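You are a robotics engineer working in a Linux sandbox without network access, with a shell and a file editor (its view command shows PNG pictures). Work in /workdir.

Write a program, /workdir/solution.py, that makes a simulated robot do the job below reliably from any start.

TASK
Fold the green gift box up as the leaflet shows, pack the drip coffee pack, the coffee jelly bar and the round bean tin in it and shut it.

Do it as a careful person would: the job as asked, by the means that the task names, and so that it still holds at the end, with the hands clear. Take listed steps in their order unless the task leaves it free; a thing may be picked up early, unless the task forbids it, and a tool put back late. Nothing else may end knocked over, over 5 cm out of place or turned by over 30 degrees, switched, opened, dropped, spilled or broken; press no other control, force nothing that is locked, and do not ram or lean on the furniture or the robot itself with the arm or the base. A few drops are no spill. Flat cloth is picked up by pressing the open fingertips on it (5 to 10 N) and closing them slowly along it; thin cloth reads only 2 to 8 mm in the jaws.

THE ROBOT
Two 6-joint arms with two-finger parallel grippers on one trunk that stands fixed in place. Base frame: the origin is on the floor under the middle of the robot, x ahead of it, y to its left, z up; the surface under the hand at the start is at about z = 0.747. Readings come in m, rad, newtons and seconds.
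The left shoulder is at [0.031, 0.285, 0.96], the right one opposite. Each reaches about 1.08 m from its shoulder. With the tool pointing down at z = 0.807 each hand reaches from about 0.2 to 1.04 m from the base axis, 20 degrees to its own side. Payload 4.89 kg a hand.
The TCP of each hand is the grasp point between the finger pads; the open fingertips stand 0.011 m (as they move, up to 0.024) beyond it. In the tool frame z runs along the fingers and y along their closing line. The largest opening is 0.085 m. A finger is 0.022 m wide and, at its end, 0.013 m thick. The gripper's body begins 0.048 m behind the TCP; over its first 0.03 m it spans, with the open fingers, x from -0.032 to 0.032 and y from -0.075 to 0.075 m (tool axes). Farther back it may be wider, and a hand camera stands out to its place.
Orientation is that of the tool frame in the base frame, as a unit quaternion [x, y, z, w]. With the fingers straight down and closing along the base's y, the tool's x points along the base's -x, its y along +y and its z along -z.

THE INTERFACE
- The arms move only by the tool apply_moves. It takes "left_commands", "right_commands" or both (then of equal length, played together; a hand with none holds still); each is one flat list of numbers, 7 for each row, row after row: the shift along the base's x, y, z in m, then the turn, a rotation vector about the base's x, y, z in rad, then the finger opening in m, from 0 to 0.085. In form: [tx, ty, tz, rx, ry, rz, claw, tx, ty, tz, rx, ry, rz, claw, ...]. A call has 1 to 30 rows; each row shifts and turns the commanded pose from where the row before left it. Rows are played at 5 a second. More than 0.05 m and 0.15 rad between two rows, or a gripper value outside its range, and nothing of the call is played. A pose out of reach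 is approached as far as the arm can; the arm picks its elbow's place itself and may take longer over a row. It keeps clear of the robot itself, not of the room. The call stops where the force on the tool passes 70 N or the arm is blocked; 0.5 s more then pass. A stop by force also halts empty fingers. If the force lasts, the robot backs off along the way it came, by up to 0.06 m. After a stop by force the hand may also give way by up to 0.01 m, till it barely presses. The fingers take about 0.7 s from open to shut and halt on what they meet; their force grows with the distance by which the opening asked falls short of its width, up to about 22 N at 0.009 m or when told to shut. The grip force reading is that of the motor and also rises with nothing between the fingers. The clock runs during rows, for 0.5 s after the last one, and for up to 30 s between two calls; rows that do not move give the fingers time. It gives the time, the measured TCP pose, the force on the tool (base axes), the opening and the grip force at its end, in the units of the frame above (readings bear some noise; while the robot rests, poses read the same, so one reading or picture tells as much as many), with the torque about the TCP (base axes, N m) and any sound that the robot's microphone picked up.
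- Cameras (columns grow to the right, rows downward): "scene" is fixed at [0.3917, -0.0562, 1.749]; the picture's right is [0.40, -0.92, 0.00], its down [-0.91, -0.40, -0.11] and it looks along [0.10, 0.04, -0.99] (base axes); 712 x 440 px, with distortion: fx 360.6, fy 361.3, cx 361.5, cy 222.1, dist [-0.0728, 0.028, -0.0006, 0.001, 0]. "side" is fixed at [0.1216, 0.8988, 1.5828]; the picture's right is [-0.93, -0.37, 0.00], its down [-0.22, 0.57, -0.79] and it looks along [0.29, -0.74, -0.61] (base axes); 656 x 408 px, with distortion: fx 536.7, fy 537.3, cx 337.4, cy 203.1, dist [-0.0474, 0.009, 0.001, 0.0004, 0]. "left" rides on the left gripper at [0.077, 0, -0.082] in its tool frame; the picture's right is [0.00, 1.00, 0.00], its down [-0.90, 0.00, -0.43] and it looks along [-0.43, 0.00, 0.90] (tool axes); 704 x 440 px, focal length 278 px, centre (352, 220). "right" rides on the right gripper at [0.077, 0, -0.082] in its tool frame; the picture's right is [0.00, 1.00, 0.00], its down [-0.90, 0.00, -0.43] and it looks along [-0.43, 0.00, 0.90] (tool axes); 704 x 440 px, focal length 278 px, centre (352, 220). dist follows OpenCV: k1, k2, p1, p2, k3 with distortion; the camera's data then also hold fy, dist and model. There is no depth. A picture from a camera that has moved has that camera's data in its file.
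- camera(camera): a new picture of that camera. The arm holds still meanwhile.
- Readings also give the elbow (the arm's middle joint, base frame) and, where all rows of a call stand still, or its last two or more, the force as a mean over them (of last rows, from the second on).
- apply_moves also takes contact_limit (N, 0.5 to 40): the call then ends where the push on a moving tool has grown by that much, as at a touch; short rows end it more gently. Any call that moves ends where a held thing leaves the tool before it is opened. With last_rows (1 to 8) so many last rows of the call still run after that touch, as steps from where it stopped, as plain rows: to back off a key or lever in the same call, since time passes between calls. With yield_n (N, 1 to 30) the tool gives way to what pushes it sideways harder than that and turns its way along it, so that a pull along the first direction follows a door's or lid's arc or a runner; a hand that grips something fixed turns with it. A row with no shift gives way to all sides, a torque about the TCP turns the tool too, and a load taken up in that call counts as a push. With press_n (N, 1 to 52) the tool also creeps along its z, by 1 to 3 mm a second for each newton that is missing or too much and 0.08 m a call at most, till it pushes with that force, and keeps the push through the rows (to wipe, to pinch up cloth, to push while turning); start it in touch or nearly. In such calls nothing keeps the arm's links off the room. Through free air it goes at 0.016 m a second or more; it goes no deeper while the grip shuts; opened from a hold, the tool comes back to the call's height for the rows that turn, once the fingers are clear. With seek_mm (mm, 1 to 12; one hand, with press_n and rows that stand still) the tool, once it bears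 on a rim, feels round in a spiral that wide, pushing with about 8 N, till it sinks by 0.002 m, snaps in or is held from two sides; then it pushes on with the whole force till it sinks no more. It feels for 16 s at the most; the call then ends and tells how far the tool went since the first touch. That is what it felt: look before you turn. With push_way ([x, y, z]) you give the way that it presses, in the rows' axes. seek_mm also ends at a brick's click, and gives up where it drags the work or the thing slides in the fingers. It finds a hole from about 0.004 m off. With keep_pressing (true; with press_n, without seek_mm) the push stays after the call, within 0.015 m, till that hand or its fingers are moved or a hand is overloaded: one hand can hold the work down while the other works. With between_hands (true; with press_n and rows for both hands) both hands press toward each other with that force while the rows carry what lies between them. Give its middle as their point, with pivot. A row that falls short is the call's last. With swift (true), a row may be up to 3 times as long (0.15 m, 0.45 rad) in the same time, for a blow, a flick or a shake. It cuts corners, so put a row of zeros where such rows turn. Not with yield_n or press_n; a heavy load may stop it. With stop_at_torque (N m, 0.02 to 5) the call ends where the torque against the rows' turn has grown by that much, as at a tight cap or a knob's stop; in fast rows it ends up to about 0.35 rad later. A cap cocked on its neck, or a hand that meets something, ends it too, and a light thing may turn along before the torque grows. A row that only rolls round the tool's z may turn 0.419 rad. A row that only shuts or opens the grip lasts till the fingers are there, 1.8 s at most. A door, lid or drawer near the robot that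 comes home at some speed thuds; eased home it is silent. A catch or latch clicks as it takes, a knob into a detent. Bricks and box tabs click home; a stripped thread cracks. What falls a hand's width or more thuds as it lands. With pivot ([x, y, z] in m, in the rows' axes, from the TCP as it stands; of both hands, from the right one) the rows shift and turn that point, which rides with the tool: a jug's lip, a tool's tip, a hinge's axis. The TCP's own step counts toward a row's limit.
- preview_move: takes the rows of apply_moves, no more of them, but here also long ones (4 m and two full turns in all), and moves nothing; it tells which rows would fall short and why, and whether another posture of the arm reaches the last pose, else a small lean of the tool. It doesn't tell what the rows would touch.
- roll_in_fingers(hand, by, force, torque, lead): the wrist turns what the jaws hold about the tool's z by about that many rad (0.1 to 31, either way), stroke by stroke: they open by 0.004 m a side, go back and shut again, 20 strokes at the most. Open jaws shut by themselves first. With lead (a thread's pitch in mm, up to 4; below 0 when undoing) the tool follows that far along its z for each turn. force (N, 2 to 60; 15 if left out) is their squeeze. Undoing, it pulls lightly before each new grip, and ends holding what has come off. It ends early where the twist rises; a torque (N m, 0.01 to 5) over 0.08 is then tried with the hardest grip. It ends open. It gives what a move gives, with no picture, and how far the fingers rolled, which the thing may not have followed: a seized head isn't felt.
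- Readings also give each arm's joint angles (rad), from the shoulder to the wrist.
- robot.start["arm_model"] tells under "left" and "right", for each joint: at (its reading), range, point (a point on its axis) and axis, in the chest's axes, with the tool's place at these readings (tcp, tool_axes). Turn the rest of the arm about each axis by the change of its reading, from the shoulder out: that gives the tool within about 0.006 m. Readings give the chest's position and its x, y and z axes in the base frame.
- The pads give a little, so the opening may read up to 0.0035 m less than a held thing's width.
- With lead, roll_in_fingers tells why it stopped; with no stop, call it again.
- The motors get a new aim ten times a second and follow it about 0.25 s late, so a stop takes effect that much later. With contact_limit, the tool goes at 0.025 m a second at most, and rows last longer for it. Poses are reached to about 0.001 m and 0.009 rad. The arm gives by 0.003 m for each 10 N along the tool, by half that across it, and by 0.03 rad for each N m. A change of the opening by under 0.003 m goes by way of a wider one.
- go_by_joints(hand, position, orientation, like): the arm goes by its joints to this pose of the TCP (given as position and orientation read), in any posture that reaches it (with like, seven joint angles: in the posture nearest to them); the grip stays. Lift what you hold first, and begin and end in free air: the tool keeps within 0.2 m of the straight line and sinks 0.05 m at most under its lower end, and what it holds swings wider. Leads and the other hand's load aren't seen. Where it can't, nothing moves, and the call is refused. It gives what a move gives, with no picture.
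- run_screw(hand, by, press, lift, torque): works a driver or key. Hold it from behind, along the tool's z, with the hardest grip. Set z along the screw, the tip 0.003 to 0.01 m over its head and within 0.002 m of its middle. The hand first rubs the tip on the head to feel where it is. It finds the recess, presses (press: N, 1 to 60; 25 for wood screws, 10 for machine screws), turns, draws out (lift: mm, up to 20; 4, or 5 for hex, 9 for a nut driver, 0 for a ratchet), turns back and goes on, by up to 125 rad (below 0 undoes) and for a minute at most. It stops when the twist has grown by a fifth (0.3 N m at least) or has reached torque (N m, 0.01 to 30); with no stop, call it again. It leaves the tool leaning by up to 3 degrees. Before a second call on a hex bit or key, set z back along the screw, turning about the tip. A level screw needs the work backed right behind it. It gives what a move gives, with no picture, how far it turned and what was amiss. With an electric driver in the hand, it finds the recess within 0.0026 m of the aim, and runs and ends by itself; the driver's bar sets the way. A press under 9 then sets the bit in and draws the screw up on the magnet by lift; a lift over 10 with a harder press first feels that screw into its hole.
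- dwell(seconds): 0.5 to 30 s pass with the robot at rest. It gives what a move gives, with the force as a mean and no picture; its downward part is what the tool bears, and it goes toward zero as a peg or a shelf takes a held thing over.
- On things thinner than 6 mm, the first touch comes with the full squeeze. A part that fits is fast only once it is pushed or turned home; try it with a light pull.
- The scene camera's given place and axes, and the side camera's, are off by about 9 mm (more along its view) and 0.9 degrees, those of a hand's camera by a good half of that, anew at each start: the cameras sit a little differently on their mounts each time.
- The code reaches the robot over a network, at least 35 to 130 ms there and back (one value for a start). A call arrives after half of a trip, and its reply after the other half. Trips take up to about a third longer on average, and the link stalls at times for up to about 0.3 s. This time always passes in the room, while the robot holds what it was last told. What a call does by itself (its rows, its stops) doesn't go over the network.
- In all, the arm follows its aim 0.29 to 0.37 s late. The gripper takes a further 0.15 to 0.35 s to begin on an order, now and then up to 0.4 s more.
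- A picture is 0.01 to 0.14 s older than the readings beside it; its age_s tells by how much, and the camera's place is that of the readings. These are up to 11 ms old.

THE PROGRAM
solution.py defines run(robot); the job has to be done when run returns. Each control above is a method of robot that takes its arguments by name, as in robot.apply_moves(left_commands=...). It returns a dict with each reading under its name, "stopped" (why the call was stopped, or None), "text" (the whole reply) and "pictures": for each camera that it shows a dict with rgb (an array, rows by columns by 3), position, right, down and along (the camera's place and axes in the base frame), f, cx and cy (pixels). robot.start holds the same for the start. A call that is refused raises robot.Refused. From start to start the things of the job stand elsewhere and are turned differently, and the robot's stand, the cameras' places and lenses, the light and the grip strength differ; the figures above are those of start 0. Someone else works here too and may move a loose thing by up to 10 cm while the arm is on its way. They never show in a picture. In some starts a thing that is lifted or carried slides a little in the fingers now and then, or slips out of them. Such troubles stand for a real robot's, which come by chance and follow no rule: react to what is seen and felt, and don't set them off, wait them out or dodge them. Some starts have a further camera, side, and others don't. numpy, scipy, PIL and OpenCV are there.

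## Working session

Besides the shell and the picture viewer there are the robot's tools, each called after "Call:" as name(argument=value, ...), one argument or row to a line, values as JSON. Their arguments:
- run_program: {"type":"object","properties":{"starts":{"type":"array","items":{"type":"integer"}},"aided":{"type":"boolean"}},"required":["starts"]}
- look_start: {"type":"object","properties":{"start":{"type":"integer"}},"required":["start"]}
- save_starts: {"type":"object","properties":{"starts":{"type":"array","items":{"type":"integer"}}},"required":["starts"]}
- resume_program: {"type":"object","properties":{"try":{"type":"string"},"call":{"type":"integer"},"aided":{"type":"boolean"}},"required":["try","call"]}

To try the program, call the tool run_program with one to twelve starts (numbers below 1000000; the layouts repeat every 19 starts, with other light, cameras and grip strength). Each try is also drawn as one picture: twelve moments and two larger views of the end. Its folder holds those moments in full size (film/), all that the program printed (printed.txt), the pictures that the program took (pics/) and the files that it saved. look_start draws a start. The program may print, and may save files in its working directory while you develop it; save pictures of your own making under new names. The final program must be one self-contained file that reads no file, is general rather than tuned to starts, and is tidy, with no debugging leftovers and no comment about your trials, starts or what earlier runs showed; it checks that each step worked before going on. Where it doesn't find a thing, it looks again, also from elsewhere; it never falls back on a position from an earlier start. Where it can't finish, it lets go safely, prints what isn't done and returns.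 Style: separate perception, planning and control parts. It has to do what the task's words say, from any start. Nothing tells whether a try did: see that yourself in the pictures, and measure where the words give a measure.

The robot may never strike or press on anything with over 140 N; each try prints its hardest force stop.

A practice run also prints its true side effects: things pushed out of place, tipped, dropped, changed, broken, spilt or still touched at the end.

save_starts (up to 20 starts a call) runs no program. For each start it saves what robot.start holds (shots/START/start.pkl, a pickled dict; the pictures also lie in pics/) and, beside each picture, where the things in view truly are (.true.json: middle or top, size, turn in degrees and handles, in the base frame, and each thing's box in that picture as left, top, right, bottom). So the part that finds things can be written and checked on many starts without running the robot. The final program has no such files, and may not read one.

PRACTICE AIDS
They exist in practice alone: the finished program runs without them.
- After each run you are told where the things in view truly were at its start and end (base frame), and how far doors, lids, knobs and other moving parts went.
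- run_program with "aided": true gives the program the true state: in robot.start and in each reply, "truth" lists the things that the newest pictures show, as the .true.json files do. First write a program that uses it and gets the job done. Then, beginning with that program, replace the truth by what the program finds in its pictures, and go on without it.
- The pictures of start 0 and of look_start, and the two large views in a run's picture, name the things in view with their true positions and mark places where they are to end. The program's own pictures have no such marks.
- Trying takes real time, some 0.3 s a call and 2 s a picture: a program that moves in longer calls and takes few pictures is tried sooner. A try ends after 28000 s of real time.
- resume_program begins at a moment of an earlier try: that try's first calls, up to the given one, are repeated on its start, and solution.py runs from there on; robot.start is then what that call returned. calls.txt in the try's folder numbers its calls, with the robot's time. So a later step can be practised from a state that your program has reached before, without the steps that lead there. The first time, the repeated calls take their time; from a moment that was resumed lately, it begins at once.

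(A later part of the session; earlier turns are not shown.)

View /workdir/dev/m072.png

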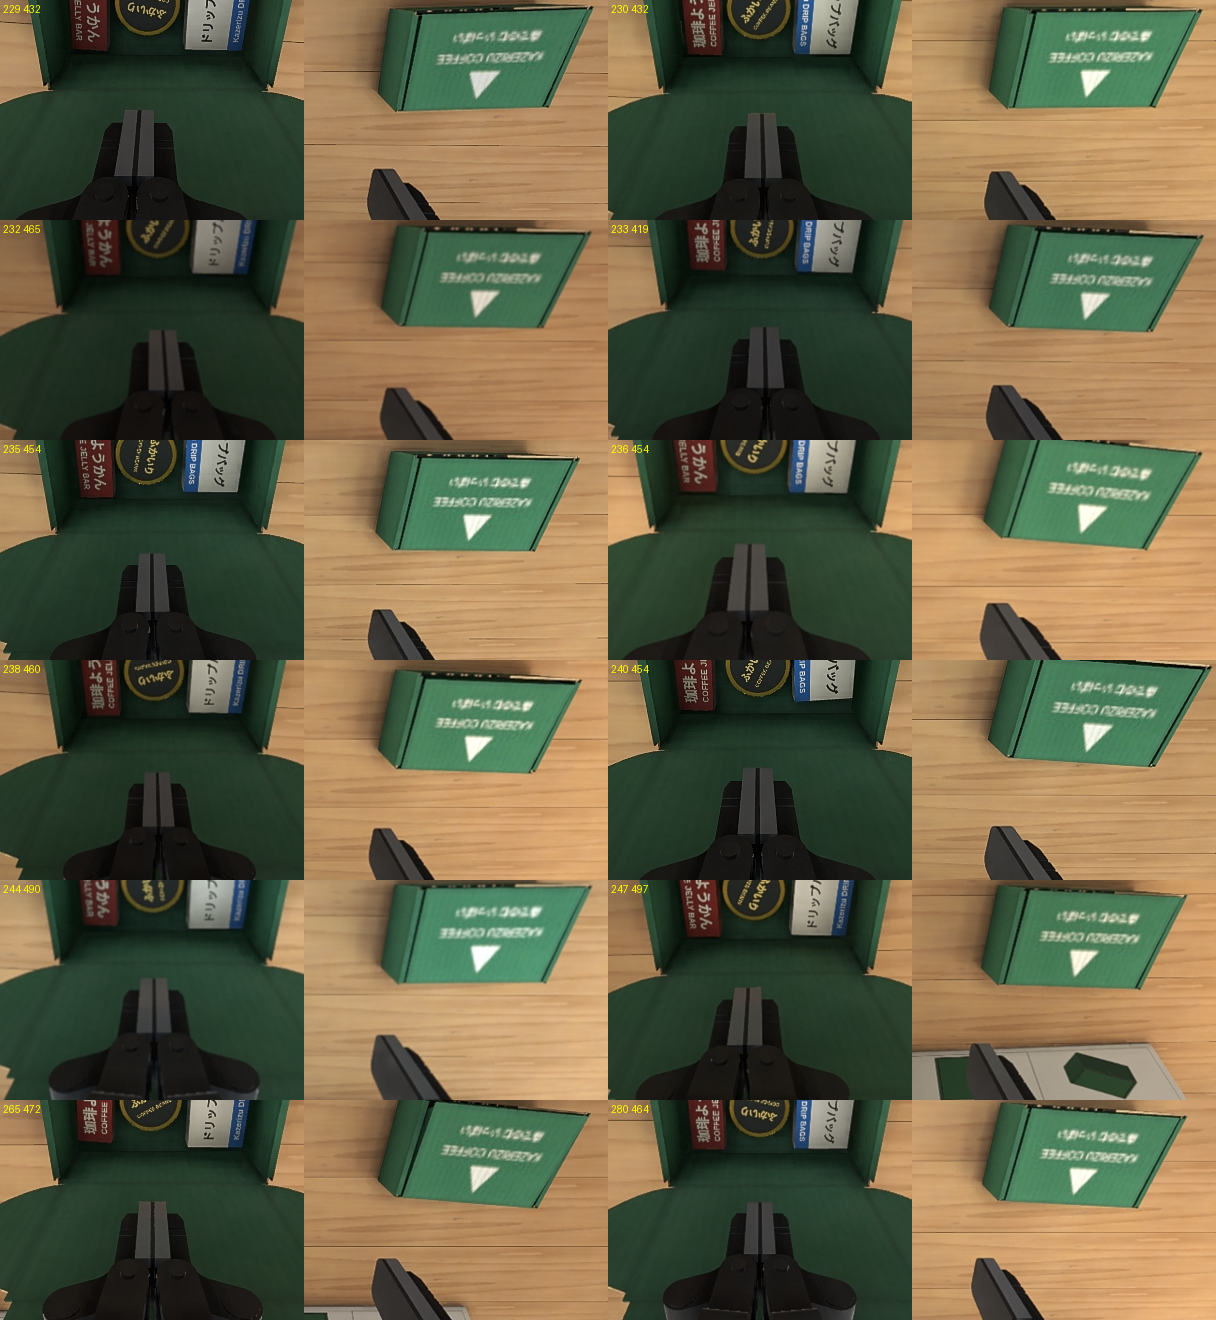

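View /workdir/dev/m.png

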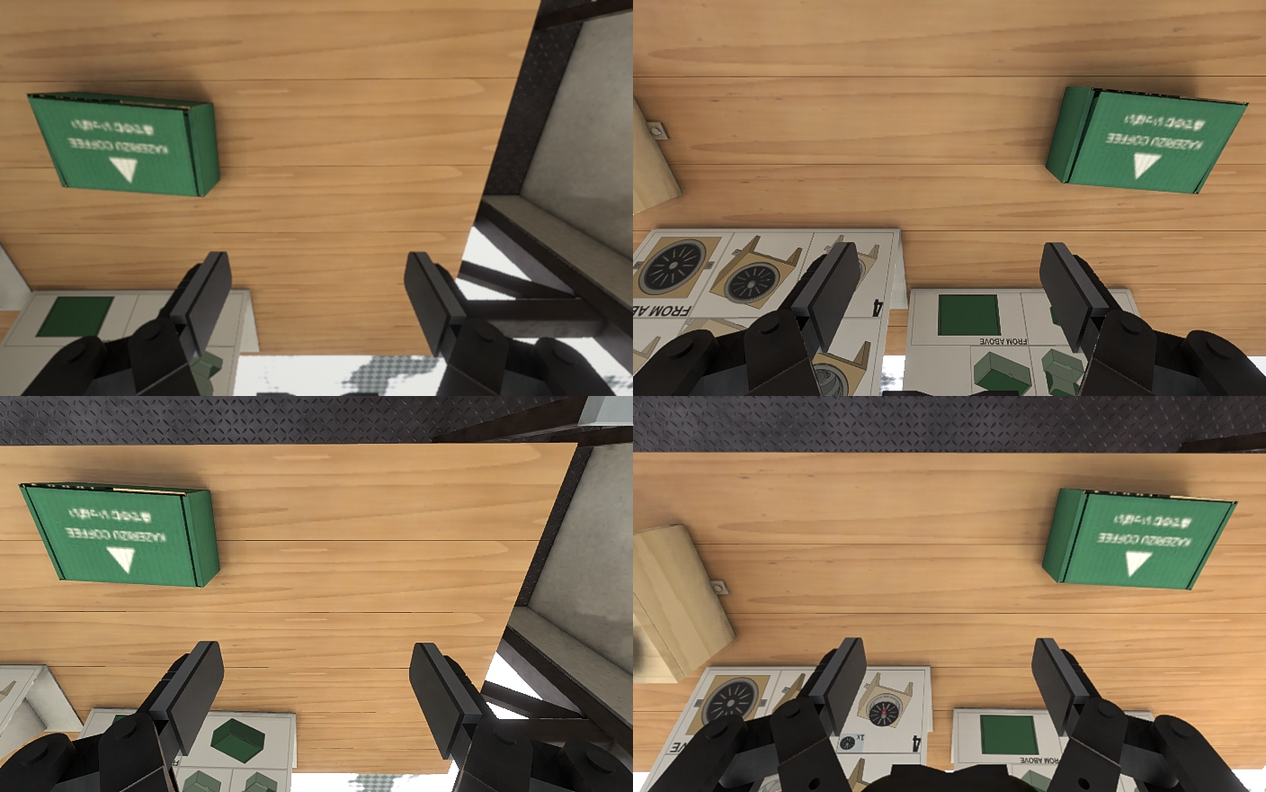

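```bash
cd /workdir; ls; wc -l src/*
```

```text
__pycache__
dev
log.txt
pics
runs
shots
solution.py
src
start0
   97 src/00_head.py
  175 src/10_model.py
  360 src/20_vision.py
  342 src/30_plan.py
  110 src/40_control.py
  610 src/50_job.py
   13 src/60_run.py
 1707 total
```

```bash
cd /workdir; cat src/00_head.py src/10_model.py
```

```text
"""Fold the green gift box as its leaflet shows, pack the three coffee goods in it and shut it.

The file has six parts: geometry, models of the things, perception, planning, control and the job.
Lengths are in m and angles in degrees. The box's own frame lies on the table under the middle of
its floor: u points to the lid, v to the left and z up.
"""
import re
from contextlib import suppress
from dataclasses import dataclass, field, replace
from functools import partial

import cv2
import numpy as np
from scipy.spatial.transform import Rotation

# ======================================================================================
# Geometry
# ======================================================================================

TABLE = 0.747
TIP = 0.024                     # the shut fingertips stand this far beyond the TCP
U, V, Z = np.eye(3)
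HANDS = ("left", "right")
SIDE = {"left": 1, "right": -1}
OTHER = {"left": "right", "right": "left"}


def vec(*parts):
    return np.array(parts, float)


def unit(way):
    return np.asarray(way, float) / np.linalg.norm(way)


def sin(angle):
    return np.sin(np.radians(angle))


def cos(angle):
    return np.cos(np.radians(angle))


def wrap(angle, period=360):
    return (angle + period / 2) % period - period / 2


def turn(axis, angle):
    return Rotation.from_rotvec(unit(axis) * np.radians(angle))


def facing(fingers, camera):
    """The tool's orientation with its fingers along one way and its camera toward another."""
    z = unit(fingers)
    x = unit(camera - z * np.dot(camera, z))
    return Rotation.from_matrix(np.column_stack([x, np.cross(z, x), z]))


DOWN = facing(-Z, -U)


def finger_length(width):
    """How far the fingertips stand beyond the TCP at this opening."""
    return float(np.interp(width, [0.02, 0.04, 0.06, 0.085], [TIP, 0.0225, 0.019, 0.011]))


@dataclass(frozen=True)
class Pose:
    """A hand: the place of its fingertips if they were shut, its orientation and its opening."""
    tip: np.ndarray
    rot: Rotation
    width: float = 0.0

    @property
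    def tcp(self):
        return self.tip - self.rot.apply(TIP * Z)

    @property
    def heading(self):
        """The turn about the vertical, counted from the pose DOWN."""
        *_, z, w = (self.rot * DOWN.inv()).as_quat()
        return wrap(2 * np.degrees(np.arctan2(z, w)))

    def shifted(self, shift):
        return replace(self, tip=self.tip + shift)

    def opened(self, width):
        return replace(self, width=width)

    def turned(self, rotation, centre):
        return Pose(centre + rotation.apply(self.tip - centre), rotation * self.rot, self.width)

    def toward(self, goal, share):
        swing = Rotation.from_rotvec((goal.rot * self.rot.inv()).as_rotvec() * share)
        return Pose(self.tip + (goal.tip - self.tip) * share, swing * self.rot, goal.width)


# ======================================================================================
# Models of the things
# ======================================================================================

HALF_CARD = 0.00075
FLOOR_U, FLOOR_V = 0.056, 0.0905        # the floor's creases
EAR_V = 0.0885                          # the ears' creases
FRONT_U = 0.1195                        # the front wall's free edge
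LID_U, TUCK_U = 0.12, 0.23              # the creases of the lid and the tuck flap
WING_V, WING_DEPTH = 0.0825, 0.056      # the wings' creases, and how far a folded wing reaches from the lid's back
EAR_TOP = 0.064                         # the height of the ears once the walls stand


def mirrored(outline, along_u=1, along_v=1):
    return [(u * along_u, v * along_v) for u, v in outline]


def both_sides(outline):
    return outline + mirrored(outline, 1, -1)[::-1]


def strip(start, end, half_start, half_end):
    return [(-half_start, start), (half_start, start), (half_end, end), (-half_end, end)]


def cut_pattern():
    """The blank. Panel name -> (parent, a point on its crease, the crease's axis, its outline)."""
    ear = [(0.058, EAR_V), (0.058, 0.135), (0.061, 0.139), (0.1018, 0.139), (0.1165, 0.114), (0.1172, EAR_V)]
    wing = [(0.1225, WING_V), (0.125, 0.096), (0.134, 0.110), (0.1475, 0.1228), (0.169, 0.137), (0.204, 0.137),
            (0.2248, WING_V)]
    front = [(-FLOOR_U, EAR_V), (-FRONT_U, EAR_V), (-FRONT_U, 0.012), (-0.1095, 0.007)]
    tuck = [(TUCK_U, 0.0775), (0.267, 0.0775), (0.2778, 0.0742), (0.2847, 0.0665), (0.287, 0.056)]
    panels = {
        "floor": (None, 0 * U, U, both_sides([(-FLOOR_U, FLOOR_V), (FLOOR_U, FLOOR_V)])),
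        "front": ("floor", -FLOOR_U * U, V, both_sides(front)),
        "back": ("floor", FLOOR_U * U, -V, both_sides([(FLOOR_U, EAR_V), (LID_U, EAR_V)])),
        "lid": ("back", LID_U * U, -V, both_sides([(LID_U, WING_V), (TUCK_U, WING_V)])),
        "tuck": ("lid", TUCK_U * U, -V, both_sides(tuck)),
    }
    for side, s in SIDE.items():
        for name, parent, crease, outline in (
                ("front ear", "front", EAR_V, mirrored(ear, -1)),
                ("back ear", "back", EAR_V, ear),
                ("wing", "lid", WING_V, wing),
                ("outer", "floor", FLOOR_V, strip(FLOOR_V, 0.1545, 0.056, 0.056)),
                ("bridge", f"{side} outer", 0.1545, strip(0.1545, 0.1595, 0.053, 0.053)),
                ("inner", f"{side} bridge", 0.1595, strip(0.1595, 0.2212, 0.053, 0.0505))):
            panels[f"{side} {name}"] = (parent, s * crease * V, s * U, mirrored(outline, 1, s))
    return {name: (*joint, np.array([(u, v, 0) for u, v in outline])) for name, (*joint, outline) in panels.items()}


PANELS = cut_pattern()
PLACE = ("x", "y", "yaw")


def turn_matrix(axis, angle):
    return cv2.Rodrigues(axis * np.radians(angle))[0]


@dataclass(frozen=True)
class Placed:
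    """A frame that lies on the table."""
    x: float = 0.0
    y: float = 0.0
    yaw: float = 0.0

    @property
    def centre(self):
        return vec(self.x, self.y, TABLE)

    def way(self, *parts):
        return turn_matrix(Z, self.yaw) @ vec(*parts)

    def point(self, *parts):
        return self.centre + self.way(*parts)

    def local(self, points):
        return (points - self.centre) @ turn_matrix(Z, self.yaw)

    def hand(self, point, rot, width=0.0, finger=None):
        """The pose that has the fingertips at a point of this frame: the middle between them, or
        the inner edge of the one that lies on the side `finger`."""
        tip = np.asarray(point, float)
        if finger is not None:
            closing = rot.apply(V)
            tip = tip - closing * np.sign(closing @ finger) * width / 2
        tip = tip + rot.apply(Z) * (TIP - finger_length(width))
        return Pose(self.point(*tip), turn(Z, self.yaw) * rot, width)

    def moved(self, u, v, swing=0.0):
        x, y, _ = self.point(u, v, 0)
        return replace(self, x=x, y=y, yaw=self.yaw + swing)


@dataclass(frozen=True)
class Box(Placed):
    """The box with the angle of each fold; a fold that is not named lies flat."""
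    folds: dict = field(default_factory=dict)

    def value(self, name):
        return getattr(self, name) if name in PLACE else self.folds.get(name, 0.0)

    def changed(self, values):
        place = {name: value for name, value in values.items() if name in PLACE}
        folds = {name: value for name, value in values.items() if name not in PLACE}
        return replace(self, **place, folds={**self.folds, **folds})

    def frames(self):
        """Panel name -> the rotation and shift that take it from the flat blank to its place."""
        frames = {None: (np.eye(3), HALF_CARD * Z)}
        for name, (parent, crease, axis, _) in PANELS.items():
            rot, shift = frames[parent]
            fold = turn_matrix(axis, self.value(name))
            frames[name] = (rot @ fold, rot @ (crease - fold @ crease) + shift)
        return frames

    def faces(self, eye=None):
        """The panels' outlines in the base frame; with `eye`, those of the sides seen from there."""
        frames, yaw, faces = self.frames(), turn_matrix(Z, self.yaw), []
        for name, (*_, outline) in PANELS.items():
            rot, shift = yaw @ frames[name][0], yaw @ frames[name][1] + self.centre
            corners = outline @ rot.T + shift
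            if eye is not None:
                corners = corners + rot[:, 2] * HALF_CARD * np.sign(rot[:, 2] @ (eye - corners[0]))
            faces.append(corners)
        return faces


@dataclass(frozen=True)
class Kind:
    """One of the goods: its size as it lies, and the colours that it is known by."""
    name: str
    length: float = field(compare=False)
    width: float = field(compare=False)
    height: float = field(compare=False)
    mark: str = field(compare=False)
    body: str = field(compare=False)
    underside: str = field(compare=False)

    @property
    def is_round(self):
        return self.length == self.width

    @property
    def is_tall(self):
        return self.height > 2 * self.width

    def tumbled(self):
        """The other ways in which it may lie after a fall: face down, and on its side."""
        face_down = replace(self, mark=self.underside)
        return [face_down, replace(face_down, width=self.height, height=self.width)]


DRIP = Kind("drip coffee pack", 0.085, 0.052, 0.022, "blue", "pale", "pale")
JELLY = Kind("coffee jelly bar", 0.090, 0.032, 0.020, "red", "red", "red")
TIN = Kind("round bean tin", 0.055, 0.055, 0.022, "gold", "dark", "gold")
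GOODS = (DRIP, JELLY, TIN)


@dataclass(frozen=True)
class Good(Placed):
    """One of the goods, with its length along its own u."""
    kind: Kind = None

    def faces(self, eye=None):
        if self.kind.is_round:
            outline = [(cos(angle), sin(angle), 0) for angle in range(0, 360, 30)]
        else:
            outline = [(1, 1, 0), (-1, 1, 0), (-1, -1, 0), (1, -1, 0)]
        foot = (np.array(outline) * vec(self.kind.length, self.kind.width, 0) / 2) @ turn_matrix(Z, self.yaw).T
        foot = foot + self.centre
        top = foot + self.kind.height * Z
        return [top] + [np.array([foot[i - 1], foot[i], top[i], top[i - 1]]) for i in range(len(foot))]
```

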